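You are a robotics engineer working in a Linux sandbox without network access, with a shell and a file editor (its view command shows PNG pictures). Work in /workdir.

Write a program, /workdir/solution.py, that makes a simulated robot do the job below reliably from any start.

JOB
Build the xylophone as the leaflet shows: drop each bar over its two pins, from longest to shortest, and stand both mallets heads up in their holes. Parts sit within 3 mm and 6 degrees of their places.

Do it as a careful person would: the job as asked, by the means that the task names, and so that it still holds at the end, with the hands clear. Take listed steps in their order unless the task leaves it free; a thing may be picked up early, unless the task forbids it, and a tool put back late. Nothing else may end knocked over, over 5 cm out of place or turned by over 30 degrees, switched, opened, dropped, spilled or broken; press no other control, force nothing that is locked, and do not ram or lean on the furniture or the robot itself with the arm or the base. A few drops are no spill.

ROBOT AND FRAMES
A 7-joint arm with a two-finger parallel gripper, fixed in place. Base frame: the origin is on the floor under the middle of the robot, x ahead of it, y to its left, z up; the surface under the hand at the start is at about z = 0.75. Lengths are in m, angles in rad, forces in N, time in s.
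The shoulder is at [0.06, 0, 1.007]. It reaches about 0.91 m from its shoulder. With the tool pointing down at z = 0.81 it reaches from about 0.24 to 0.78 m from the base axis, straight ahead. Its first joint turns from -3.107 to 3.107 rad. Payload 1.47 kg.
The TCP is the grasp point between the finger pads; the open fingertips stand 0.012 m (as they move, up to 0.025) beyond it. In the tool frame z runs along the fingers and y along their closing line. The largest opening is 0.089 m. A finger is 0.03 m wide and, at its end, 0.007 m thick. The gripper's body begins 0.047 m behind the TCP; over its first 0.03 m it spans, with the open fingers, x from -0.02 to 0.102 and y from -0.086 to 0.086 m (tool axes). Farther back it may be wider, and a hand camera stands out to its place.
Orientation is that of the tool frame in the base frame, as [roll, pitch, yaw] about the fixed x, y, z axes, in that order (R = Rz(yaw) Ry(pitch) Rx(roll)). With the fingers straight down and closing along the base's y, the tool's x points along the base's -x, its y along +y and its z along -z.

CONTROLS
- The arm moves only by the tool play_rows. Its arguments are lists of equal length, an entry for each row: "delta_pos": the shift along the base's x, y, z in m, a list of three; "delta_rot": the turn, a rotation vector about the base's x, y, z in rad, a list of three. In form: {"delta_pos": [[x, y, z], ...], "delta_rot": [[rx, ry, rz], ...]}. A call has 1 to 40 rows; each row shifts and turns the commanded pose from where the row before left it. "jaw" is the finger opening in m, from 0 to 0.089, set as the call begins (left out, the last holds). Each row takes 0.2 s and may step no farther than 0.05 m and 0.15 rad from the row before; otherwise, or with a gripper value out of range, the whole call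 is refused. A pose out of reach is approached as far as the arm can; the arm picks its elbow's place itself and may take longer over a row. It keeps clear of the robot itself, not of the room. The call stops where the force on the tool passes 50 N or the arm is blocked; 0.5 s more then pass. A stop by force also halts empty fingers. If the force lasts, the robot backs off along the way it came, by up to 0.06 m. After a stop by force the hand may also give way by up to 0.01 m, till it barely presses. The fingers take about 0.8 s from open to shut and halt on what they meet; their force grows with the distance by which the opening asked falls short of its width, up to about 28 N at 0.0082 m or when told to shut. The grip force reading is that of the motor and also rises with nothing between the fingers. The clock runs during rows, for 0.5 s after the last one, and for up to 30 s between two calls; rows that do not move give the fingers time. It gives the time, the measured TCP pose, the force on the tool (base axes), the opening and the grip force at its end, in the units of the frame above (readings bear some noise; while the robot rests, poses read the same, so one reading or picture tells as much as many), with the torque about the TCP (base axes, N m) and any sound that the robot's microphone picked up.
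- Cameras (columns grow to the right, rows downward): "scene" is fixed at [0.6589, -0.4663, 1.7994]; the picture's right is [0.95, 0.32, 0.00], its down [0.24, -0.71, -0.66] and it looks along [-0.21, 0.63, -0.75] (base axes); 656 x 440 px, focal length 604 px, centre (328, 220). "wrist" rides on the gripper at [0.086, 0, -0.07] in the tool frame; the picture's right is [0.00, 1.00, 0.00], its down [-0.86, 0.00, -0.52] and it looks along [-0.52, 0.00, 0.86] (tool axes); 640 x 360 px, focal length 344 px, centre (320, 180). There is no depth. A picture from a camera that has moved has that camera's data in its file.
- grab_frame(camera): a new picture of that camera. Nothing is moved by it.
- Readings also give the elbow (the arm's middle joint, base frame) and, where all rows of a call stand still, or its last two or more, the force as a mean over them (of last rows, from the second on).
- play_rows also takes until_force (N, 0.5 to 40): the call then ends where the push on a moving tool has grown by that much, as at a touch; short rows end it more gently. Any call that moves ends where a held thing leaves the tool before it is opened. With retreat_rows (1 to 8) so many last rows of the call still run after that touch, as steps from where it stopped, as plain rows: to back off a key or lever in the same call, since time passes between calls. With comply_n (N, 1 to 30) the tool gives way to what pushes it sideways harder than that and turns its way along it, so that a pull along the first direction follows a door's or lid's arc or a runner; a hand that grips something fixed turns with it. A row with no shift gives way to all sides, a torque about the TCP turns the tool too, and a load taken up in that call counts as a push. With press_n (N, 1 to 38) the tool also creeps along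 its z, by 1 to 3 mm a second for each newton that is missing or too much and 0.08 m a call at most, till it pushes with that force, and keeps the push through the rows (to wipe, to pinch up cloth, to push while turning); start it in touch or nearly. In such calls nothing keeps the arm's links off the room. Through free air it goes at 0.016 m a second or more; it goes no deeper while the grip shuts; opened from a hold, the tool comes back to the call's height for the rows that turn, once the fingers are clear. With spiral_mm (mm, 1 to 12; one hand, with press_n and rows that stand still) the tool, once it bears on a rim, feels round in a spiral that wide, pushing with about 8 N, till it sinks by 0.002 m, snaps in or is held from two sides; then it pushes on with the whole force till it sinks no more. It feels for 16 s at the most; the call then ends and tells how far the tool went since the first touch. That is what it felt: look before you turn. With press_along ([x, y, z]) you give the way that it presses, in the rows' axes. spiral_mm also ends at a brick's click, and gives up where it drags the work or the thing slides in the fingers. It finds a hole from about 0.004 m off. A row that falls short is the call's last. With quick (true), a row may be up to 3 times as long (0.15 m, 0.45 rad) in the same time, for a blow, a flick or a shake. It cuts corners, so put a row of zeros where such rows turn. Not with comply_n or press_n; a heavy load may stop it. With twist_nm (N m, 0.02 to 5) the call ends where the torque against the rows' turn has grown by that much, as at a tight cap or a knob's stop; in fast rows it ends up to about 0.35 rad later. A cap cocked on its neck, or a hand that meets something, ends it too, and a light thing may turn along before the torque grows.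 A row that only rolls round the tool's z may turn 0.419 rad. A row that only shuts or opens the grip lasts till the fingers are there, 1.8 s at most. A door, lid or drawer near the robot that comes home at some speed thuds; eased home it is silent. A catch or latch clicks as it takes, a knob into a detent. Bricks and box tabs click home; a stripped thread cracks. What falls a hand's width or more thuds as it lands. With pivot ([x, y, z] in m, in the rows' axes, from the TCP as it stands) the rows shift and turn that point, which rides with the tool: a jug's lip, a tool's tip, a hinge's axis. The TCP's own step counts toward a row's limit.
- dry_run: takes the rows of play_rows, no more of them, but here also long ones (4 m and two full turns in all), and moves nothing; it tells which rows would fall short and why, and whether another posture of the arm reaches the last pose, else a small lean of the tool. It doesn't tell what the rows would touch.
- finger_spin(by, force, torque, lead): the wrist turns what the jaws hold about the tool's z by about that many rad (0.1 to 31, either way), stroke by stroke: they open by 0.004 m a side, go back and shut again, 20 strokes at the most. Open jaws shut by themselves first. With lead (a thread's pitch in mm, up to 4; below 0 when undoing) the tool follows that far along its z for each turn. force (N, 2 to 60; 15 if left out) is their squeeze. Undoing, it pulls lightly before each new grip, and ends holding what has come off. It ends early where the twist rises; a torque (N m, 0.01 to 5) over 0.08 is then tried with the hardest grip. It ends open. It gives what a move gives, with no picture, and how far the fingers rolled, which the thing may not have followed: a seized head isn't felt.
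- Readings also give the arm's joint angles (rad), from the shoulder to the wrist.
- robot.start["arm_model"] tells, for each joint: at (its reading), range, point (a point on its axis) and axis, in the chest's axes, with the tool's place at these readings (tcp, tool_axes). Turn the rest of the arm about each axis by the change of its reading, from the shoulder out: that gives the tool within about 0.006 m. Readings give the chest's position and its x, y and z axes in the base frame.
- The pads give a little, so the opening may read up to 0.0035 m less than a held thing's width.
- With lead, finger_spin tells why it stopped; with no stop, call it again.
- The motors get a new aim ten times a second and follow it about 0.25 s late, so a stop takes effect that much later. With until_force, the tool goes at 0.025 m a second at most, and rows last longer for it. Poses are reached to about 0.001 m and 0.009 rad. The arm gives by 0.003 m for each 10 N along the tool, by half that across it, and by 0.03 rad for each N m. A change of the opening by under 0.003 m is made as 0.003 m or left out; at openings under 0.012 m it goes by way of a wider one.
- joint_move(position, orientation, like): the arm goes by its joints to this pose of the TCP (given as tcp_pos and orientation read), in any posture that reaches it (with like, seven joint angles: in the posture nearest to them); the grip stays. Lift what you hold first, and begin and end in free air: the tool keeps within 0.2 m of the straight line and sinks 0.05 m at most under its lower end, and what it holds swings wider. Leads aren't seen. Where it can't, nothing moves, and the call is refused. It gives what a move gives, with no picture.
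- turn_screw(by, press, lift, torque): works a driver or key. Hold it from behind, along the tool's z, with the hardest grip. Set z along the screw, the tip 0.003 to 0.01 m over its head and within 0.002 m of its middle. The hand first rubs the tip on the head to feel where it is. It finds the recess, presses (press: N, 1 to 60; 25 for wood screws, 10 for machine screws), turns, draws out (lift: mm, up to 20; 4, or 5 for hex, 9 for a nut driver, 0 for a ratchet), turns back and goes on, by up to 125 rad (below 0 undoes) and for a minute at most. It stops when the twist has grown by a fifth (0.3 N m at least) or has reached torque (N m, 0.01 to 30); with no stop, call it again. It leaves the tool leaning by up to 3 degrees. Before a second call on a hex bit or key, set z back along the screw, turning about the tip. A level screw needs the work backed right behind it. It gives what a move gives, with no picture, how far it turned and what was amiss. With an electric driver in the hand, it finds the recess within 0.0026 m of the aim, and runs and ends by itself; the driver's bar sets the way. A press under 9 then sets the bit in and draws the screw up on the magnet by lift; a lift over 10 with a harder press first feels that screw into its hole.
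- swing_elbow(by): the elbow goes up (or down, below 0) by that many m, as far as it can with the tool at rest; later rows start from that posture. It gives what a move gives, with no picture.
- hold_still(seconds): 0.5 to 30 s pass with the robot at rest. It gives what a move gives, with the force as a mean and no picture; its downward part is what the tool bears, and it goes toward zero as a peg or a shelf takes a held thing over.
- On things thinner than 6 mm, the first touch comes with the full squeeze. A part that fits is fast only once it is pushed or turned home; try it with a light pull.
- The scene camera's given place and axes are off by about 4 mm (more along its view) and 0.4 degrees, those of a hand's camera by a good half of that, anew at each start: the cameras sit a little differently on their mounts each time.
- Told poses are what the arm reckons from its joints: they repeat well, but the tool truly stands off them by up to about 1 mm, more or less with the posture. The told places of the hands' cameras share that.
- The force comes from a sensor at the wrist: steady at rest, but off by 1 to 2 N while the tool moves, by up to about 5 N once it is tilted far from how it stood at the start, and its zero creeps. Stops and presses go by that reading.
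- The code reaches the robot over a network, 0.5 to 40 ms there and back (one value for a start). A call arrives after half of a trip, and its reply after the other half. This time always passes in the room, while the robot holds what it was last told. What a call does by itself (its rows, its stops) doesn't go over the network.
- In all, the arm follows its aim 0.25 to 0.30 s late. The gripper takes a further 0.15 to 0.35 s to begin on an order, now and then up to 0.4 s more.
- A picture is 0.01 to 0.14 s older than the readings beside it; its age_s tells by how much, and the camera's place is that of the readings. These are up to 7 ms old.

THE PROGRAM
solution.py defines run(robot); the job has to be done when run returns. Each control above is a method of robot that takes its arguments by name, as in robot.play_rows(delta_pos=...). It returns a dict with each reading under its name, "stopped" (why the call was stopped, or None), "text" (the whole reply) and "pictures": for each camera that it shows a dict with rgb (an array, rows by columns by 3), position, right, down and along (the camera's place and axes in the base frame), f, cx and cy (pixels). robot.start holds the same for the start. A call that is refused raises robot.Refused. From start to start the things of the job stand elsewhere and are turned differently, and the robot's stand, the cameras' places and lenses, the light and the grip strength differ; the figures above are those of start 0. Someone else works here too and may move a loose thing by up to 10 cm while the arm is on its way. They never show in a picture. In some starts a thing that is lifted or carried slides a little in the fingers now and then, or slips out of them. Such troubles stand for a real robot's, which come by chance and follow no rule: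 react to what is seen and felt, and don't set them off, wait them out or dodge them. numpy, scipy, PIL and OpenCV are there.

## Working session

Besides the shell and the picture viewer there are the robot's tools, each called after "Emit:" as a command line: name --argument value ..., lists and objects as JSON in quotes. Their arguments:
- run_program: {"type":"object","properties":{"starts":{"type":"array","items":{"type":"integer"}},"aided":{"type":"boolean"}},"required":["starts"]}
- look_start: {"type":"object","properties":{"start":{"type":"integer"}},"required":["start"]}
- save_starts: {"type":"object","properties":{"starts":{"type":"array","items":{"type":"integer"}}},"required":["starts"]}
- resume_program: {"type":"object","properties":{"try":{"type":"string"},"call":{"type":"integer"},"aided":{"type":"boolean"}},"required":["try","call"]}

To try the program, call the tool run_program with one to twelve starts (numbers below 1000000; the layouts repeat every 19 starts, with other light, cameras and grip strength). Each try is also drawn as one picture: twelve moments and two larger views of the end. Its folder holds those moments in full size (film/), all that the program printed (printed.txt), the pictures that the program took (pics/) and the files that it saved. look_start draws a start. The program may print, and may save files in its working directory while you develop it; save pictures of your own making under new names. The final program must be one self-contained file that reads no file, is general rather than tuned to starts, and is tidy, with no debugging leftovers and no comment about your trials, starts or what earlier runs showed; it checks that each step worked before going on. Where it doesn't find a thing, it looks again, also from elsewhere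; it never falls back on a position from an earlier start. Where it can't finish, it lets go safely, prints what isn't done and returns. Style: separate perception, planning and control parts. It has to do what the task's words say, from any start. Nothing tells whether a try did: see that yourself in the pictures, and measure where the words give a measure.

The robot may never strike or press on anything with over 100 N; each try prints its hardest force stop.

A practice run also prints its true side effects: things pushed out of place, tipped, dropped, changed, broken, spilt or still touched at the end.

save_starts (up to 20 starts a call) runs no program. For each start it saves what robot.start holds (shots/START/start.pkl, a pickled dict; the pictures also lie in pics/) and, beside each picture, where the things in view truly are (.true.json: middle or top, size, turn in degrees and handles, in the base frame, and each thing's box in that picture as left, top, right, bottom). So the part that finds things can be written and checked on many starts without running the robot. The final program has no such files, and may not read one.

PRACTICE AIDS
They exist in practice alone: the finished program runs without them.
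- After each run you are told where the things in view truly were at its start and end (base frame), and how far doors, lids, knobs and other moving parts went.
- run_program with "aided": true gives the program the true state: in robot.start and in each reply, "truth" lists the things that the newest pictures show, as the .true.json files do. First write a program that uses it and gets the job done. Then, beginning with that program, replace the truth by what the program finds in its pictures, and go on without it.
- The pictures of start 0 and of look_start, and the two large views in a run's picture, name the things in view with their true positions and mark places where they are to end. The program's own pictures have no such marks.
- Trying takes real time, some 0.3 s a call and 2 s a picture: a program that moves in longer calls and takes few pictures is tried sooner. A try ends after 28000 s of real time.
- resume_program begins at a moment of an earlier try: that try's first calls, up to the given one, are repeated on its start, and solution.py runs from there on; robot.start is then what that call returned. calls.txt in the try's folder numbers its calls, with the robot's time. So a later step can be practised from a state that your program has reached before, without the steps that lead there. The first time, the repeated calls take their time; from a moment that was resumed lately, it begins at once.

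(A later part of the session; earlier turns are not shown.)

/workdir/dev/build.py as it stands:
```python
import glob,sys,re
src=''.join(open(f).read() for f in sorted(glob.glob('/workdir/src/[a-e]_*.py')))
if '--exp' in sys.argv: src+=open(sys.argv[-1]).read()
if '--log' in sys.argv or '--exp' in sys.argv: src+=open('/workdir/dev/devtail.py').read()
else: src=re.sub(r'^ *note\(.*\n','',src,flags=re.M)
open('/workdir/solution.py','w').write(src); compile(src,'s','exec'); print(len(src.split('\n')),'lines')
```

Emit:
run_program --starts '[20019,30001,30002,30003,30004,30005,30006,30007,30008,30009,30010,30011]'

```text
start 20019: the program ran to its end; ended at 588 s after 378 calls; force stops 0; side effects: none; picture: runs/022_start20019/film.png
truly, at the start (base frame, m): xylophone frame middle [0.336, 0.419, 0.782], turned -47.0 degrees; red bar middle [0.09, 0.593, 0.771], turned -43.0 degrees; orange bar middle [0.534, 0.171, 0.771], turned -45.0 degrees; yellow bar middle [0.013, 0.665, 0.771], turned -43.0 degrees; green bar middle [0.634, 0.074, 0.767], turned -13.0 degrees; teal bar middle [0.129, 0.556, 0.771], turned -43.0 degrees; blue bar middle [0.496, 0.208, 0.771], turned -45.0 degrees; purple bar middle [0.052, 0.629, 0.771], turned -43.0 degrees; pink bar middle [0.571, 0.133, 0.771], turned -45.0 degrees; mallet middle [-0.015, 0.524, 0.774], turned 47.0 degrees; mallet middle [0.464, 0.068, 0.774], turned 45.0 degrees; bar board middle [0.532, 0.132, 0.762], turned -45.0 degrees; red plug middle [0.744, 0.121, 0.757], turned 135.0 degrees; red plug middle [0.774, 0.091, 0.757], turned 135.0 degrees; green plug middle [0.803, 0.062, 0.757], turned 135.0 degrees
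truly, at the end (base frame, m): xylophone frame middle [0.336, 0.419, 0.782], turned -47.0 degrees; red bar middle [0.226, 0.535, 0.801], turned -47.0 degrees; orange bar middle [0.253, 0.507, 0.801], turned -47.0 degrees; yellow bar middle [0.28, 0.477, 0.801], turned -47.0 degrees; green bar middle [0.309, 0.448, 0.801], turned -47.0 degrees; teal bar middle [0.335, 0.419, 0.801], turned -47.0 degrees; blue bar middle [0.363, 0.39, 0.801], turned -47.0 degrees; purple bar middle [0.391, 0.36, 0.801], turned -47.0 degrees; pink bar middle [0.418, 0.331, 0.801], turned -47.0 degrees; mallet middle [0.436, 0.274, 0.847], turned -125.0 degrees; mallet middle [0.474, 0.31, 0.847], turned -85.0 degrees; bar board middle [0.533, 0.132, 0.762], turned -45.0 degrees; red plug middle [0.744, 0.121, 0.757], turned 135.0 degrees; red plug middle [0.774, 0.091, 0.757], turned 135.0 degrees
pink bar: it slipped out of the fingers
The xylophone is built.

start 30001: the program ran to its end; ended at 522 s after 327 calls; force stops 0; side effects: none; picture: runs/022_start30001/film.png
truly, at the start (base frame, m): xylophone frame middle [0.311, 0.376, 0.782], turned -72.0 degrees; red bar middle [0.151, 0.646, 0.771], turned -49.0 degrees; orange bar middle [0.569, 0.206, 0.771], turned -45.0 degrees; yellow bar middle [0.081, 0.726, 0.771], turned -49.0 degrees; green bar middle [0.644, 0.131, 0.771], turned -45.0 degrees; teal bar middle [0.186, 0.606, 0.771], turned -49.0 degrees; blue bar middle [0.532, 0.244, 0.771], turned -45.0 degrees; purple bar middle [0.116, 0.686, 0.771], turned -49.0 degrees; pink bar middle [0.606, 0.169, 0.771], turned -45.0 degrees; mallet middle [0.039, 0.587, 0.774], turned 41.0 degrees; mallet middle [0.499, 0.103, 0.774], turned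 45.0 degrees; bar board middle [0.568, 0.168, 0.762], turned -45.0 degrees
truly, at the end (base frame, m): xylophone frame middle [0.311, 0.376, 0.782], turned -72.0 degrees; red bar middle [0.261, 0.529, 0.801], turned -72.0 degrees; orange bar middle [0.275, 0.49, 0.801], turned -71.0 degrees; yellow bar middle [0.287, 0.452, 0.801], turned -71.0 degrees; green bar middle [0.298, 0.415, 0.801], turned -72.0 degrees; teal bar middle [0.311, 0.376, 0.801], turned -73.0 degrees; blue bar middle [0.323, 0.338, 0.801], turned -72.0 degrees; purple bar middle [0.336, 0.3, 0.801], turned -73.0 degrees; pink bar middle [0.348, 0.262, 0.801], turned -71.0 degrees; mallet middle [0.39, 0.219, 0.847], turned -91.0 degrees; mallet middle [0.338, 0.202, 0.847], turned 169.0 degrees; bar board middle [0.568, 0.168, 0.762], turned -45.0 degrees
truly, parts that move: synthesizer tune knob turns from 0 (shut) to 270 (open) degrees: 135 at the start, 135 to 135 on the way, 135 at the end; synthesizer speed knob turns from 0 (shut) to 270 (open) degrees: 135 at the start, 135 to 135 on the way, 135 at the end
The xylophone is built.

start 30002: the program ran to its end; ended at 532 s after 338 calls; force stops 0; side effects: none; picture: runs/022_start30002/film.png
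truly, at the start (base frame, m): xylophone frame middle [0.372, 0.37, 0.782], turned -57.0 degrees; red bar middle [0.171, 0.604, 0.771], turned -45.0 degrees; orange bar middle [0.604, 0.171, 0.771], turned -45.0 degrees; yellow bar middle [0.096, 0.679, 0.771], turned -45.0 degrees; green bar middle [0.754, 0.133, 0.764], turned -12.0 degrees; teal bar middle [0.208, 0.567, 0.771], turned -45.0 degrees; blue bar middle [0.567, 0.208, 0.771], turned -45.0 degrees; purple bar middle [0.133, 0.642, 0.771], turned -45.0 degrees; pink bar middle [0.642, 0.133, 0.771], turned -45.0 degrees; mallet middle [0.063, 0.539, 0.774], turned 45.0 degrees; mallet middle [0.534, 0.068, 0.774], turned 45.0 degrees; bar board middle [0.603, 0.132, 0.762], turned -45.0 degrees
truly, at the end (base frame, m): xylophone frame middle [0.372, 0.37, 0.782], turned -56.0 degrees; red bar middle [0.283, 0.503, 0.801], turned -56.0 degrees; orange bar middle [0.306, 0.469, 0.801], turned -58.0 degrees; yellow bar middle [0.328, 0.437, 0.801], turned -56.0 degrees; green bar middle [0.35, 0.403, 0.801], turned -56.0 degrees; teal bar middle [0.372, 0.369, 0.801], turned -56.0 degrees; blue bar middle [0.394, 0.336, 0.801], turned -55.0 degrees; purple bar middle [0.417, 0.303, 0.801], turned -55.0 degrees; pink bar middle [0.439, 0.27, 0.801], turned -57.0 degrees; mallet middle [0.446, 0.211, 0.847], turned -135.0 degrees; mallet middle [0.49, 0.239, 0.847], turned -94.0 degrees; bar board middle [0.604, 0.132, 0.762], turned -45.0 degrees
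The xylophone is built.

start 30003: the program ran to its end; ended at 591 s after 372 calls; force stops 0; side effects: none; picture: runs/022_start30003/film.png
truly, at the start (base frame, m): xylophone frame middle [0.381, 0.32, 0.782], turned -68.0 degrees; red bar middle [0.171, 0.534, 0.771], turned -45.0 degrees; orange bar middle [0.614, 0.115, 0.771], turned -48.0 degrees; yellow bar middle [0.096, 0.608, 0.771], turned -45.0 degrees; green bar middle [0.729, 0.04, 0.767], turned -26.0 degrees; teal bar middle [0.208, 0.496, 0.771], turned -45.0 degrees; blue bar middle [0.579, 0.155, 0.771], turned -48.0 degrees; purple bar middle [0.133, 0.571, 0.771], turned -45.0 degrees; pink bar middle [0.649, 0.075, 0.771], turned -48.0 degrees; mallet middle [0.063, 0.468, 0.774], turned 45.0 degrees; mallet middle [0.538, 0.016, 0.774], turned 42.0 degrees
truly, at the end (base frame, m): xylophone frame middle [0.381, 0.32, 0.782], turned -68.0 degrees; red bar middle [0.321, 0.468, 0.801], turned -69.0 degrees; orange bar middle [0.336, 0.431, 0.801], turned -67.0 degrees; yellow bar middle [0.351, 0.394, 0.801], turned -69.0 degrees; green bar middle [0.365, 0.357, 0.801], turned -69.0 degrees; teal bar middle [0.381, 0.321, 0.801], turned -68.0 degrees; blue bar middle [0.396, 0.282, 0.801], turned -69.0 degrees; purple bar middle [0.41, 0.246, 0.801], turned -67.0 degrees; pink bar middle [0.425, 0.209, 0.801], turned -68.0 degrees; mallet middle [0.422, 0.149, 0.847], turned 163.0 degrees; mallet middle [0.47, 0.169, 0.847], turned -107.0 degrees; bar board middle [0.611, 0.077, 0.762], turned -48.0 degrees
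green bar: it sits askew in the fingers
The xylophone is built.

start 30004: the program ran to its end; ended at 674 s after 396 calls; force stops 0; side effects: none; picture: runs/022_start30004/film.png
truly, at the start (base frame, m): xylophone frame middle [0.055, 0.46, 0.782], turned 88.0 degrees; red bar middle [-0.252, 0.451, 0.771], turned -2.0 degrees; orange bar middle [0.336, 0.437, 0.771], turned 15.0 degrees; yellow bar middle [-0.358, 0.455, 0.771], turned -2.0 degrees; green bar middle [0.438, 0.464, 0.771], turned 15.0 degrees; teal bar middle [-0.199, 0.449, 0.771], turned -2.0 degrees; blue bar middle [0.284, 0.423, 0.771], turned 15.0 degrees; purple bar middle [-0.305, 0.453, 0.771], turned -2.0 degrees; pink bar middle [0.387, 0.45, 0.771], turned 15.0 degrees; mallet middle [-0.286, 0.33, 0.774], turned 88.0 degrees; mallet middle [0.39, 0.324, 0.774], turned 105.0 degrees; bar board middle [0.369, 0.416, 0.762], turned 15.0 degrees; red plug middle [0.541, 0.561, 0.757], turned 180.0 degrees; red plug middle [0.583, 0.561, 0.757], turned 180.0 degrees
truly, at the end (base frame, m): xylophone frame middle [0.055, 0.46, 0.782], turned 88.0 degrees; red bar middle [0.048, 0.3, 0.801], turned -93.0 degrees; orange bar middle [0.05, 0.34, 0.801], turned 87.0 degrees; yellow bar middle [0.051, 0.38, 0.801], turned 88.0 degrees; green bar middle [0.053, 0.42, 0.801], turned 87.0 degrees; teal bar middle [0.055, 0.46, 0.801], turned 87.0 degrees; blue bar middle [0.057, 0.5, 0.801], turned 87.0 degrees; purple bar middle [0.059, 0.54, 0.801], turned 88.0 degrees; pink bar middle [0.061, 0.58, 0.801], turned 87.0 degrees; mallet middle [0.088, 0.633, 0.847], turned -51.0 degrees; mallet middle [0.036, 0.635, 0.847], turned -31.0 degrees; xylophone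 leaflet middle [0.1, 0.856, 0.883], turned -1.0 degrees; bar board middle [0.368, 0.417, 0.762], turned 15.0 degrees
red bar: it slipped out of the fingers
The xylophone is built.

start 30005: the program ran to its end; ended at 551 s after 346 calls; force stops 0; side effects: none; picture: runs/022_start30005/film.png
truly, at the start (base frame, m): xylophone frame middle [0.463, -0.008, 0.782], turned 141.0 degrees; red bar middle [0.444, 0.303, 0.771], turned -93.0 degrees; orange bar middle [0.448, -0.306, 0.771], turned -90.0 degrees; yellow bar middle [0.45, 0.409, 0.771], turned -93.0 degrees; green bar middle [0.516, -0.446, 0.762], turned -79.0 degrees; teal bar middle [0.441, 0.25, 0.771], turned -93.0 degrees; blue bar middle [0.448, -0.253, 0.771], turned -90.0 degrees; purple bar middle [0.447, 0.356, 0.771], turned -93.0 degrees; pink bar middle [0.448, -0.359, 0.771], turned -90.0 degrees; mallet middle [0.324, 0.34, 0.774], turned -3.0 degrees; mallet middle [0.326, -0.33, 0.774], turned 0.0 degrees; bar board middle [0.42, -0.333, 0.762], turned -90.0 degrees; red plug middle [0.562, -0.491, 0.757], turned 90.0 degrees; red plug middle [0.562, -0.533, 0.757], turned 90.0 degrees; green plug middle [0.562, -0.574, 0.757], turned 90.0 degrees; xylophone leaflet middle [0.803, -0.049, 0.883], turned -93.0 degrees
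truly, at the end (base frame, m): xylophone frame middle [0.463, -0.008, 0.782], turned 141.0 degrees; red bar middle [0.587, -0.108, 0.801], turned -39.0 degrees; orange bar middle [0.556, -0.083, 0.801], turned -39.0 degrees; yellow bar middle [0.526, -0.058, 0.801], turned -38.0 degrees; green bar middle [0.494, -0.033, 0.801], turned -38.0 degrees; teal bar middle [0.463, -0.008, 0.801], turned -38.0 degrees; blue bar middle [0.432, 0.017, 0.801], turned -39.0 degrees; purple bar middle [0.401, 0.042, 0.801], turned -38.0 degrees; pink bar middle [0.37, 0.066, 0.801], turned -38.0 degrees; mallet middle [0.312, 0.081, 0.847], turned -108.0 degrees; mallet middle [0.344, 0.121, 0.847], turned 133.0 degrees; bar board middle [0.418, 0.331, 0.762], turned -93.0 degrees
The xylophone is built.

start 30006: the program ran to its end; ended at 613 s after 382 calls; force stops 0; side effects: none; picture: runs/022_start30006/film.png
truly, at the start (base frame, m): xylophone frame middle [0.387, 0.457, 0.782], turned 95.0 degrees; red bar middle [0.182, 0.684, 0.771], turned -43.0 degrees; orange bar middle [0.626, 0.257, 0.771], turned -52.0 degrees; yellow bar middle [0.105, 0.756, 0.771], turned -43.0 degrees; green bar middle [0.691, 0.174, 0.771], turned -52.0 degrees; teal bar middle [0.221, 0.647, 0.771], turned -43.0 degrees; blue bar middle [0.594, 0.3, 0.771], turned -52.0 degrees; purple bar middle [0.144, 0.72, 0.771], turned -43.0 degrees; pink bar middle [0.659, 0.216, 0.771], turned -52.0 degrees; mallet middle [0.077, 0.615, 0.774], turned 47.0 degrees; mallet middle [0.544, 0.164, 0.774], turned 38.0 degrees; bar board middle [0.62, 0.219, 0.762], turned -52.0 degrees
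truly, at the end (base frame, m): xylophone frame middle [0.387, 0.457, 0.782], turned 95.0 degrees; red bar middle [0.4, 0.297, 0.801], turned -86.0 degrees; orange bar middle [0.397, 0.338, 0.801], turned -85.0 degrees; yellow bar middle [0.393, 0.377, 0.801], turned -86.0 degrees; green bar middle [0.39, 0.417, 0.801], turned -86.0 degrees; teal bar middle [0.387, 0.457, 0.801], turned -85.0 degrees; blue bar middle [0.384, 0.496, 0.801], turned -85.0 degrees; purple bar middle [0.381, 0.537, 0.801], turned -86.0 degrees; pink bar middle [0.377, 0.577, 0.801], turned -85.0 degrees; mallet middle [0.4, 0.633, 0.847], turned 176.0 degrees; mallet middle [0.347, 0.629, 0.847], turned 176.0 degrees; xylophone leaflet middle [0.694, 0.683, 0.883], turned -53.0 degrees; orange t-shirt middle [0.329, 0.851, 0.784], its own corners (two of the hem, then the upper outer ends) [[0.382, 0.91, 0.751], [0.341, 0.852, 0.751], [0.225, 0.88, 0.751], [0.411, 0.845, 0.751]], the middle of its top edge [0.264, 0.802, 0.76], 17% lying open; bar board middle [0.144, 0.681, 0.762], turned -43.0 degrees
red bar: it sits askew in the fingers
putting down: it slipped out of the fingers
yellow bar: it slipped out of the fingers
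The xylophone is built.

start 30007: the program ran to its end; ended at 539 s after 331 calls; force stops 0; side effects: none; picture: runs/022_start30007/film.png
truly, at the start (base frame, m): xylophone frame middle [0.4, 0.344, 0.782], turned -42.0 degrees; red bar middle [0.241, 0.604, 0.771], turned -45.0 degrees; orange bar middle [0.675, 0.171, 0.771], turned -45.0 degrees; yellow bar middle [0.167, 0.679, 0.771], turned -45.0 degrees; green bar middle [0.75, 0.096, 0.771], turned -45.0 degrees; teal bar middle [0.279, 0.567, 0.771], turned -45.0 degrees; blue bar middle [0.649, 0.266, 0.763], turned -44.0 degrees; purple bar middle [0.204, 0.642, 0.771], turned -45.0 degrees; pink bar middle [0.712, 0.133, 0.771], turned -45.0 degrees; mallet middle [0.134, 0.539, 0.774], turned 45.0 degrees; mallet middle [0.605, 0.068, 0.774], turned 45.0 degrees; bar board middle [0.203, 0.603, 0.762], turned -45.0 degrees
truly, at the end (base frame, m): xylophone frame middle [0.4, 0.344, 0.782], turned -42.0 degrees; red bar middle [0.281, 0.451, 0.801], turned -42.0 degrees; orange bar middle [0.311, 0.424, 0.801], turned -41.0 degrees; yellow bar middle [0.341, 0.397, 0.801], turned -42.0 degrees; green bar middle [0.37, 0.37, 0.801], turned -42.0 degrees; teal bar middle [0.4, 0.344, 0.801], turned -43.0 degrees; blue bar middle [0.429, 0.316, 0.801], turned -42.0 degrees; purple bar middle [0.459, 0.291, 0.801], turned -43.0 degrees; pink bar middle [0.489, 0.263, 0.801], turned -42.0 degrees; mallet middle [0.511, 0.208, 0.847], turned -131.0 degrees; mallet middle [0.546, 0.247, 0.847], turned -101.0 degrees; bar board middle [0.674, 0.132, 0.762], turned -45.0 degrees
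The xylophone is built.

start 30008: the program ran to its end; ended at 564 s after 353 calls; force stops 0; side effects: none; picture: runs/022_start30008/film.png
truly, at the start (base frame, m): xylophone frame middle [0.397, 0.382, 0.782], turned -121.0 degrees; red bar middle [0.133, 0.597, 0.771], turned -38.0 degrees; orange bar middle [0.564, 0.198, 0.771], turned -53.0 degrees; yellow bar middle [0.049, 0.662, 0.771], turned -38.0 degrees; green bar middle [0.628, 0.113, 0.771], turned -53.0 degrees; teal bar middle [0.229, 0.54, 0.765], turned -138.0 degrees; blue bar middle [0.532, 0.248, 0.771], turned -62.0 degrees; purple bar middle [0.091, 0.63, 0.771], turned -38.0 degrees; pink bar middle [0.596, 0.155, 0.771], turned -53.0 degrees; mallet middle [0.035, 0.518, 0.774], turned 52.0 degrees; mallet middle [0.481, 0.104, 0.774], turned 37.0 degrees; bar board middle [0.557, 0.159, 0.762], turned -53.0 degrees
truly, at the end (base frame, m): xylophone frame middle [0.397, 0.382, 0.782], turned -121.0 degrees; red bar middle [0.479, 0.519, 0.801], turned -121.0 degrees; orange bar middle [0.459, 0.485, 0.801], turned -122.0 degrees; yellow bar middle [0.438, 0.451, 0.801], turned -120.0 degrees; green bar middle [0.418, 0.417, 0.801], turned -122.0 degrees; teal bar middle [0.397, 0.383, 0.801], turned 58.0 degrees; blue bar middle [0.376, 0.349, 0.801], turned -121.0 degrees; purple bar middle [0.355, 0.315, 0.801], turned -121.0 degrees; pink bar middle [0.335, 0.28, 0.801], turned -122.0 degrees; mallet middle [0.284, 0.247, 0.847], turned 160.0 degrees; mallet middle [0.329, 0.22, 0.847], turned 150.0 degrees; bar board middle [0.557, 0.159, 0.762], turned -53.0 degrees
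The xylophone is built.

start 30009: the program ran to its end; ended at 561 s after 343 calls; force stops 0; side effects: none; picture: runs/022_start30009/film.png
truly, at the start (base frame, m): xylophone frame middle [0.45, 0.381, 0.782], turned -57.0 degrees; red bar middle [0.296, 0.655, 0.771], turned -45.0 degrees; orange bar middle [0.71, 0.206, 0.771], turned -45.0 degrees; yellow bar middle [0.221, 0.73, 0.771], turned -45.0 degrees; green bar middle [0.838, 0.134, 0.761], turned 129.0 degrees; teal bar middle [0.334, 0.618, 0.771], turned -45.0 degrees; blue bar middle [0.707, 0.283, 0.769], turned 131.0 degrees; purple bar middle [0.259, 0.693, 0.771], turned -45.0 degrees; pink bar middle [0.748, 0.169, 0.771], turned -45.0 degrees; mallet middle [0.189, 0.589, 0.774], turned 45.0 degrees; mallet middle [0.64, 0.103, 0.774], turned 45.0 degrees; bar board middle [0.258, 0.654, 0.762], turned -45.0 degrees
truly, at the end (base frame, m): xylophone frame middle [0.45, 0.381, 0.782], turned -57.0 degrees; red bar middle [0.362, 0.516, 0.801], turned -57.0 degrees; orange bar middle [0.385, 0.482, 0.801], turned -57.0 degrees; yellow bar middle [0.406, 0.448, 0.801], turned -57.0 degrees; green bar middle [0.428, 0.414, 0.801], turned 122.0 degrees; teal bar middle [0.45, 0.382, 0.801], turned -57.0 degrees; blue bar middle [0.471, 0.348, 0.801], turned 123.0 degrees; purple bar middle [0.493, 0.314, 0.801], turned -57.0 degrees; pink bar middle [0.515, 0.281, 0.801], turned -58.0 degrees; mallet middle [0.522, 0.221, 0.847], turned -137.0 degrees; mallet middle [0.566, 0.249, 0.847], turned -106.0 degrees; bar board middle [0.709, 0.167, 0.762], turned -45.0 degrees
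The xylophone is built.

start 30010: the program ran to its end; ended at 538 s after 331 calls; force stops 0; side effects: none; picture: runs/022_start30010/film.png
truly, at the start (base frame, m): xylophone frame middle [0.364, 0.43, 0.782], turned 44.0 degrees; red bar middle [0.147, 0.648, 0.771], turned -39.0 degrees; orange bar middle [0.569, 0.206, 0.771], turned -45.0 degrees; yellow bar middle [0.065, 0.716, 0.771], turned -39.0 degrees; green bar middle [0.644, 0.131, 0.771], turned -45.0 degrees; teal bar middle [0.188, 0.615, 0.771], turned -39.0 degrees; blue bar middle [0.54, 0.362, 0.76], turned 20.0 degrees; purple bar middle [0.106, 0.682, 0.771], turned -39.0 degrees; pink bar middle [0.606, 0.169, 0.771], turned -45.0 degrees; mallet middle [0.046, 0.573, 0.774], turned 51.0 degrees; mallet middle [0.499, 0.103, 0.774], turned 45.0 degrees; bar board middle [0.109, 0.644, 0.762], turned -39.0 degrees
truly, at the end (base frame, m): xylophone frame middle [0.364, 0.43, 0.782], turned 44.0 degrees; red bar middle [0.249, 0.319, 0.801], turned 44.0 degrees; orange bar middle [0.278, 0.347, 0.801], turned 44.0 degrees; yellow bar middle [0.307, 0.374, 0.801], turned 44.0 degrees; green bar middle [0.336, 0.402, 0.801], turned 44.0 degrees; teal bar middle [0.364, 0.43, 0.801], turned 43.0 degrees; blue bar middle [0.393, 0.457, 0.801], turned 43.0 degrees; purple bar middle [0.422, 0.485, 0.801], turned 45.0 degrees; pink bar middle [0.451, 0.513, 0.801], turned 42.0 degrees; mallet middle [0.472, 0.568, 0.847], turned 165.0 degrees; mallet middle [0.509, 0.532, 0.847], turned -75.0 degrees; xylophone leaflet middle [0.655, 0.639, 0.883], turned -38.0 degrees; bar board middle [0.568, 0.168, 0.762], turned -45.0 degrees
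The xylophone is built.

start 30011: the program ran to its end; ended at 621 s after 382 calls; force stops 0; side effects: none; picture: runs/022_start30011/film.png
truly, at the start (base frame, m): xylophone frame middle [0.367, 0.42, 0.782], turned 7.0 degrees; red bar middle [0.117, 0.637, 0.771], turned -45.0 degrees; orange bar middle [0.569, 0.224, 0.771], turned -34.0 degrees; yellow bar middle [0.034, 0.723, 0.771], turned -41.0 degrees; green bar middle [0.656, 0.165, 0.771], turned -34.0 degrees; teal bar middle [0.192, 0.598, 0.768], turned -73.0 degrees; blue bar middle [0.525, 0.255, 0.771], turned -34.0 degrees; purple bar middle [0.08, 0.674, 0.771], turned -45.0 degrees; pink bar middle [0.613, 0.195, 0.771], turned -34.0 degrees; mallet middle [0.01, 0.572, 0.774], turned 45.0 degrees; mallet middle [0.519, 0.11, 0.774], turned 56.0 degrees; bar board middle [0.079, 0.636, 0.762], turned -45.0 degrees
truly, at the end (base frame, m): xylophone frame middle [0.367, 0.42, 0.782], turned 7.0 degrees; red bar middle [0.208, 0.399, 0.801], turned 7.0 degrees; orange bar middle [0.248, 0.404, 0.801], turned 8.0 degrees; yellow bar middle [0.287, 0.408, 0.801], turned 8.0 degrees; green bar middle [0.328, 0.414, 0.801], turned 7.0 degrees; teal bar middle [0.367, 0.42, 0.801], turned 7.0 degrees; blue bar middle [0.406, 0.426, 0.801], turned 8.0 degrees; purple bar middle [0.446, 0.43, 0.801], turned 7.0 degrees; pink bar middle [0.486, 0.435, 0.801], turned 7.0 degrees; mallet middle [0.543, 0.416, 0.847], turned -91.0 degrees; mallet middle [0.536, 0.468, 0.847], turned -80.0 degrees; bar board middle [0.575, 0.186, 0.762], turned -34.0 degrees; red plug middle [0.78, 0.156, 0.757], turned 135.0 degrees; xylophone leaflet middle [0.633, 0.733, 0.883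], turned -44.0 degrees
The xylophone is built.
```

```bash
cd /workdir && python3 dev/build.py && wc -l solution.py && awk 'length>120' solution.py | wc -l && grep -n -i -E "note\(|debug|trial|start [0-9]|runs/|open\(|pickle|imwrite|np\.save" solution.py; cp solution.py old/solution_v9_plain.py; python3 -m pyflakes solution.py 2>/dev/null | head; ls runs | tail -5
```

```text
2040 lines
2039 solution.py
0
1365:TRIAL_OFFSETS = 0.0012 * np.array([0 * X, 0 * X, X, -X, Y, -Y, 0 * X])
1941:        if not any(self.thread_bar(slot, offset) for offset in TRIAL_OFFSETS):
1971:        if not any(self.sink_mallet(slot, 0.6 * offset) for offset in TRIAL_OFFSETS):
022_start30007
022_start30008
022_start30009
022_start30010
022_start30011
```

```bash
cd /workdir && sed -n 1,420p solution.py
```

```text
"""Builds the xylophone: eight bars over their pins, longest first, then both mallets.

The parts of this file: geometry, models of the things, perception, planning,
control and the job itself. Lengths are in m, angles in rad, forces in N.
"""
import copy
import itertools
from collections import namedtuple

import cv2
import numpy as np
from scipy.spatial.transform import Rotation

# =============================================================================
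# Geometry
# =============================================================================

X, Y, Z = np.eye(3)


def unit(v):
    return v / (np.linalg.norm(v, axis=-1, keepdims=True) + 1e-12)


def turn(vector):
    """The matrix of a rotation vector."""
    return Rotation.from_rotvec(vector).as_matrix()


def turn_vector(matrix):
    return Rotation.from_matrix(matrix).as_rotvec()


def wrap(angle):
    return (angle + np.pi) % (2 * np.pi) - np.pi


def heading(v):
    return np.arctan2(v[1], v[0])


def at_z(point, z):
    return np.array([point[0], point[1], z])


def axes_along(x, up=Z):
    """Axes whose x is the given direction and whose z is as near to `up` as can be."""
    x = unit(x)
    y = unit(np.cross(up, x))
    return np.column_stack([x, y, np.cross(x, y)])


def tool_axes(yaw, pitch=0.0, roll=0.0):
    """Fingers down, camera toward `yaw`; a positive pitch swings the fingers that way."""
    return turn(yaw * Z) @ turn(np.pi * X) @ turn(pitch * Y) @ turn(roll * X)


def tool_angles(axes):
    """The yaw, pitch and roll that tool_axes takes."""
    yaw, pitch, roll = Rotation.from_matrix(turn(np.pi * X) @ axes).as_euler("ZYX")
    return np.array([-yaw, pitch, roll])


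class Pose:
    """Axes R and origin t of one frame in another."""

    def __init__(self, R=np.eye(3), t=(0.0, 0.0, 0.0)):
        self.R, self.t = np.asarray(R, float), np.asarray(t, float)

    def __matmul__(self, other):
        return Pose(self.R @ other.R, self.place(other.t))

    def inverse(self):
        return Pose(self.R.T, -self.t @ self.R)

    def place(self, points):
        return np.asarray(points) @ self.R.T + self.t

    def local(self, points):
        return (np.asarray(points) - self.t) @ self.R

    def shifted(self, shift):
        return Pose(self.R, self.t + shift)

    def nudged(self, step):
        """Shifted by step[:3] and turned by step[3:], both in its own axes."""
        return self @ Pose(turn(step[3:]), step[:3])

    def offset(self, other):
        """The step that nudges this pose onto the other."""
        return np.r_[self.local(other.t), turn_vector(self.R.T @ other.R)]

    @property
    def tilt(self):
        return np.arccos(min(1.0, abs(self.R[2, 2])))


class Box:
    """A solid between two corners that are given in the axes of a pose."""

    def __init__(self, low, high, pose=Pose()):
        self.pose = pose @ Pose(t=np.add(low, high) / 2)
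        self.half = np.abs(np.subtract(high, low)) / 2

    def at(self, pose):
        return Box(-self.half, self.half, pose @ self.pose)

    def grown(self, margin):
        return Box(-self.half - margin, self.half + margin, self.pose)

    def distance(self, points):
        """How far the points lie outside; below zero inside."""
        beyond = np.abs(self.pose.local(points)) - self.half
        return np.linalg.norm(np.maximum(beyond, 0), axis=-1) + np.minimum(beyond.max(-1), 0)

    def hides(self, eye, points):
        start = self.pose.local(eye)
        way = self.pose.local(points) - start + 1e-12
        first, second = (-self.half - start) / way, (self.half - start) / way
        enter, leave = np.minimum(first, second).max(-1), np.maximum(first, second).min(-1)
        return (enter < leave) & (enter < 0.99) & (leave > 0)

    def points(self, spacing):
        """A grid of points over its faces."""
        grid = itertools.product(*(np.linspace(-1, 1, 2 + int(2 * h / spacing)) for h in self.half))
        return self.pose.place([self.half * p for p in grid if np.abs(p).max() == 1])


# =============================================================================
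# Models of the things
# =============================================================================

TABLE_Z = 0.75

# Outline samples: where they lie, which way the edge runs, the way from the darker to the
# brighter side (zero where that is open), and the part of the thing that they belong to.
Edges = namedtuple("Edges", "point along brighter part")


def line_edges(part, start, end, brighter=(0, 0, 0), spacing=0.005):
    start, end = np.asarray(start, float), np.asarray(end, float)
    count = max(2, int(np.linalg.norm(end - start) / spacing))
    share = (np.arange(count)[:, None] + 0.5) / count
    return Edges(start + share * (end - start), np.tile(unit(end - start), (count, 1)),
                 np.tile(brighter, (count, 1)), np.full(count, part))


def ring_edges(part, centre, radius, dark_inside=False, axes=np.eye(3), span=np.pi, count=20):
    angle = (np.arange(count)[:, None] + 0.5) / count * 2 * span - span
    out = np.cos(angle) * axes[:, 0] + np.sin(angle) * axes[:, 1]
    return Edges(centre + radius * out, np.cross(axes[:, 2], out), out * dark_inside,
                 np.full(count, part))


def join(pieces):
    return Edges(*(np.concatenate(column) for column in zip(*pieces)))


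class Bar:
    """Origin in the middle of the top face, x along the bar, z up."""

    WIDTH, THICKNESS, HOLE_RADIUS = 0.028, 0.012, 0.0031
    MIDDLE, GRIP_WIDTH = 0 * X, WIDTH

    def __init__(self, colour, hue, hue_slack, length):
        self.colour, self.hue, self.hue_slack, self.length = colour, hue, hue_slack, length
        self.name = colour + " bar"
        self.node = 0.276 * length
        self.holes = np.array([-self.node * X, self.node * X])
        self.solids = [Box((-length / 2, -self.WIDTH / 2, -self.THICKNESS),
                           (length / 2, self.WIDTH / 2, 0))]
        self.screens = []

    def edges(self, eye):
        pieces = [ring_edges("hole", hole, self.HOLE_RADIUS) for hole in self.holes]
        half = np.array([self.length, self.WIDTH, 0]) / 2
        for part, out, along in (("side", Y, X), ("side", -Y, X), ("end", X, Y), ("end", -X, Y)):
            middle, run = half * out, (half - 0.002) * along
            slant = unit(eye - middle) @ out
            depths = [0.0] if slant < 0 else [1.0] if slant < 0.2 else [0.0, 1.0]
            for depth in depths:
                edge = middle - depth * self.THICKNESS * Z
                pieces.append(line_edges(part, edge - run, edge + run, spacing=0.004))
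        return join(pieces)


class BarOnEdge(Bar):
    """A bar that stands on a narrow side, so that its holes don't show from above."""

    WIDTH, THICKNESS, GRIP_WIDTH = Bar.THICKNESS, Bar.WIDTH, Bar.THICKNESS

    def __init__(self, bar):
        super().__init__(bar.colour, bar.hue, bar.hue_slack, bar.length)
        self.holes = []


class Mallet:
    """Origin at the tip of the shaft, x from the head to the tip."""

    name = "mallet"
    LENGTH, SHAFT_RADIUS, HEAD_RADIUS, TIP_RADIUS = 0.170, 0.005, 0.012, 0.003
    SHAFT = LENGTH - 2 * HEAD_RADIUS
    HEAD = -(LENGTH - HEAD_RADIUS) * X
    MIDDLE, GRIP_WIDTH = -LENGTH / 2 * X, 2 * SHAFT_RADIUS
    solids = [Box((-SHAFT, -SHAFT_RADIUS, -SHAFT_RADIUS), (0, SHAFT_RADIUS, SHAFT_RADIUS)),
              Box(HEAD - HEAD_RADIUS, HEAD + HEAD_RADIUS)]
    screens = []

    def edges(self, eye):
        across = unit(np.cross(X, eye))
        pieces = [line_edges("shaft", side - 0.005 * X, side - (self.SHAFT - 0.004) * X, spacing=0.003)
                  for side in (self.SHAFT_RADIUS * across, -self.SHAFT_RADIUS * across)]
        rim = np.cross(across, X) * np.sign(-eye[0])
        pieces.append(ring_edges("tip", 0 * X, self.TIP_RADIUS, span=0.8, count=8,
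                                 axes=np.column_stack([rim, np.cross(X, rim), X])))
        sight = unit(eye - self.HEAD)
        pieces.append(ring_edges("head", self.HEAD, self.HEAD_RADIUS, span=2.4, count=24,
                                 axes=axes_along(np.cross(sight, np.cross(sight, X)), sight)))
        return join(pieces)


BARS = [Bar(*colour, length=0.170 - 0.007 * k) for k, colour in enumerate(
    [("red", 3, 22), ("orange", 24, 22), ("yellow", 46, 22), ("green", 109, 32),
     ("teal", 175, 32), ("blue", 224, 32), ("purple", 286, 38), ("pink", 335, 34)])]
MALLET = Mallet()


class Socket:
    """A mallet's hole; the origin is in the middle of its rim."""

    RADIUS, DEPTH = 0.00565, 0.036
    screens = []

    def edges(self, eye, centre=0 * X):
        return ring_edges("socket", centre, self.RADIUS, dark_inside=True)


SOCKET = Socket()


class Frame:
    """Origin on the table under its middle, x toward the mallets' block, z up."""

    name = "frame"
    FIRST_PIN, PIN_PITCH, PIN_RADIUS, PIN_TOP = -0.1595, 0.040, 0.0019, 0.065
    FELT_BOTTOM, FELT_TOP, FELT_HALF_WIDTH = 0.0424, 0.045, 0.0048
    BLOCK = (0.1455, 0.1975, 0.052, 0.048)       # from x, to x, half width, top
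    PLATE = (-0.1955, -0.1855, 0.0673, 0.0545)
    SOCKET_X, SOCKET_Y = 0.1745, 0.026

    def __init__(self):
        self.sockets = [np.array([self.SOCKET_X, y, self.BLOCK[3]])
                        for y in (-self.SOCKET_Y, self.SOCKET_Y)]
        self.pins = [self.seat(bar).place(hole) * (1, 1, 0) for bar in BARS for hole in bar.holes]
        self.screens = [Box((x0, -half, 0), (x1, half, top)) for x0, x1, half, top in (self.BLOCK, self.PLATE)]
        self.solids = self.screens + [Box(pin - self.PIN_RADIUS, pin + self.PIN_RADIUS + 0.063 * Z)
                                      for pin in self.pins]
        for side in (-1, 1):
            start, end = self.rail(side, self.PLATE[1]), self.rail(side, self.BLOCK[0])
            self.solids.append(Box((0, -0.0065, 0), (np.linalg.norm(end - start), 0.0065, self.FELT_TOP),
                                   Pose(axes_along(end - start), start)))

    def seat(self, bar):
        """The pose of a bar that lies over its pins."""
        x = self.FIRST_PIN + self.PIN_PITCH * BARS.index(bar)
        return Pose(turn(np.pi / 2 * Z), (x, 0, self.FELT_TOP + bar.THICKNESS))

    def stand(self, socket):
        """The pose of a mallet that stands in a socket."""
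        return Pose(turn(np.pi / 2 * Y), self.sockets[socket] - SOCKET.DEPTH * Z)

    def rail(self, side, x):
        """The point on the table under the middle line of a rail."""
        narrowing = (BARS[1].node - BARS[0].node) / self.PIN_PITCH
        return np.array([x, side * (BARS[0].node + narrowing * (x - self.FIRST_PIN)), 0])

    def edges(self, eye):
        pieces = [SOCKET.edges(eye, socket) for socket in self.sockets]
        for part, (x0, x1, half, top) in (("block", self.BLOCK), ("plate", self.PLATE)):
            corners = np.array([(x0, -half, top), (x1, -half, top), (x1, half, top), (x0, half, top)])
            for start, end in zip(corners, np.roll(corners, 1, axis=0)):
                trim = 0.003 * unit(end - start)
                pieces.append(line_edges(part, start + trim, end - trim, spacing=0.004))
        for side, out in itertools.product((-1, 1), repeat=2):
            start, end = (self.rail(side, x) + out * self.FELT_HALF_WIDTH * Y for x in (-0.178, 0.138))
            faces_eye = np.cross(end - start, eye - start)[2] * out > 0
            height = (self.FELT_BOTTOM if faces_eye else self.FELT_TOP) * Z
            pieces.append(line_edges("felt", start + height, end + height, out * Y, spacing=0.006))
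        for pin in self.pins:
            across = self.PIN_RADIUS * unit(np.cross(Z, eye - pin))
            pieces += [line_edges("pin", foot + 0.047 * Z, foot + 0.061 * Z, spacing=0.0034)
                       for foot in (pin - across, pin + across)]
        return join(pieces)


FRAME = Frame()

# A loose part as it lies.
Part = namedtuple("Part", "model pose")

# What goes where, in the order of the leaflet; the poses are given in the frame's axes.
Slot = namedtuple("Slot", "name model pose")
SLOTS = ([Slot(bar.name, bar, FRAME.seat(bar)) for bar in BARS]
         + [Slot(f"mallet {socket + 1}", MALLET, FRAME.stand(socket)) for socket in (0, 1)])


class Hand:
    """The gripper's shape in the tool frame."""

    OPEN, FINGER_THICKNESS = 0.089, 0.007
    LEAST_MARGIN = 0.05     # of a mallet's tip in the wrist camera's picture
    CAMERA = Pose(np.column_stack([Y, unit(np.array([-0.86, 0, -0.52])), unit(np.array([-0.52, 0, 0.86]))]),
                  (0.086, 0, -0.07))
    BODY = [Box((-0.02, -0.06, -0.08), (0.03, 0.06, -0.047)),
            Box((-0.06, -0.06, -0.26), (0.05, 0.06, -0.09)),
            Box((0.06, -0.025, -0.11), (0.102, 0.025, -0.055))]
    BALLS = np.array([(0, -0.05, -0.015, 0.04), (0, 0.05, -0.015, 0.04), (0, 0, -0.1, 0.06),     # centre, radius
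                      (0, 0, -0.18, 0.06), (0.085, 0, -0.08, 0.04)])

    @classmethod
    def view_margin(cls, point):
        """The angle by which a point in front of the fingers stays inside the wrist camera's picture."""
        seen = cls.CAMERA.local(point)
        return 0.48 - abs(np.arctan2(seen[1], seen[2]))

    @staticmethod
    def tip(jaw):
        """How far the fingertips stand beyond the TCP."""
        return np.interp(jaw, (0.028, 0.04, 0.06, 0.089), (0.025, 0.024, 0.021, 0.012))

    @classmethod
    def fingers(cls, jaw):
        tip = cls.tip(jaw)
        taper = ((0.0085, 0, 0.004), (0.0115, 0.004, 0.01), (0.016, 0.01, 0.03), (0.026, 0.03, tip + 0.047))
        return [Box((-0.015, side * jaw / 2, tip - start), (0.015, side * (jaw / 2 + thickness), tip - end))
                for side in (-1, 1) for thickness, start, end in taper]

    @classmethod
    def lowest(cls, tool, jaw):
        """The height of the fingertips' lowest corner."""
        span = jaw / 2 + cls.FINGER_THICKNESS
        return tool.place(list(itertools.product((-0.015, 0.015), (-span, span), [cls.tip(jaw)])))[:, 2].min()


def solids_at(model, pose):
    return [box.at(pose) for box in model.solids]


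def core(model, pose):
    """Points a little under the surface of a bar or of a mallet's shaft."""
    return model.solids[0].at(pose).grown(-0.003).points(0.01)


def is_free(model, pose, obstacles):
    """Whether a part can lie at that pose: its core is neither in the table nor in one of the obstacles."""
    points = core(model, pose)
    return points[:, 2].min() > TABLE_Z - 0.006 and all(box.distance(points).min() > 0 for box in obstacles)


# =============================================================================
# Perception
# =============================================================================

class View:
    """A picture, its camera's pose, and the solids that are known to be in the way."""

    def __init__(self, picture, screens=(), mount_error=Pose()):
        self.image = np.asarray(picture["rgb"], np.float32)
        axes = np.column_stack([picture["right"], picture["down"], picture["along"]])
        self.told = Pose(Rotation.from_matrix(axes).as_matrix(), picture["position"])
        self.camera = self.told @ mount_error
        self.focal = picture["f"]
        self.centre = np.array([picture["cx"], picture["cy"]]) - 0.5
        self.screens = list(screens)

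    def behind(self, solids, margin=0.002):
        """The same view with these solids in the way too."""
        view = copy.copy(self)
        view.screens = self.screens + [box.grown(margin) for box in solids]
        return view

    def project(self, points):
        seen = self.camera.local(points)
        return self.centre + self.focal * seen[..., :2] / np.maximum(seen[..., 2:], 1e-3)

    def shows(self, points, screens=(), border=3):
        pixels = self.project(points)
        shown = ((pixels > border) & (pixels < np.array(self.image.shape[1::-1]) - 1 - border)).all(-1)
        for box in itertools.chain(self.screens, screens):
            shown[shown] = ~box.hides(self.camera.t, points[shown])
        return shown

    def colours(self, pixels):
        grid = pixels.reshape(len(pixels), -1, 2).astype(np.float32)
        colours = cv2.remap(self.image, grid, None, cv2.INTER_LINEAR, borderMode=cv2.BORDER_REPLICATE)
        return colours.reshape(*pixels.shape[:-1], 3)


class TopView:
    """A picture redrawn from above, as if all in it lay at one height."""

    def __init__(self, view, z, cell, centre, radius):
        self.z, self.cell = z, cell
        self.corner = np.asarray(centre[:2]) - radius
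        rows, columns = np.indices((int(2 * radius / cell),) * 2)
        points = self.point(np.stack([columns, rows], -1))
        self.image = view.colours(view.project(points))
        self.valid = view.shows(points, border=0)

    def point(self, cells):
        places = self.corner + self.cell * np.asarray(cells)
        return np.concatenate([places, np.full_like(places[..., :1], self.z)], -1)

    def peaks(self, score, apart, count):
        """The (column, row) of the highest peaks that lie at least so far apart."""
        score, found = score.copy(), []
        while len(found) < count and score.max() > 0:
            found.append(cv2.minMaxLoc(score)[3])
            cv2.circle(score, found[-1], int(apart / self.cell), 0, -1)
        return found
```

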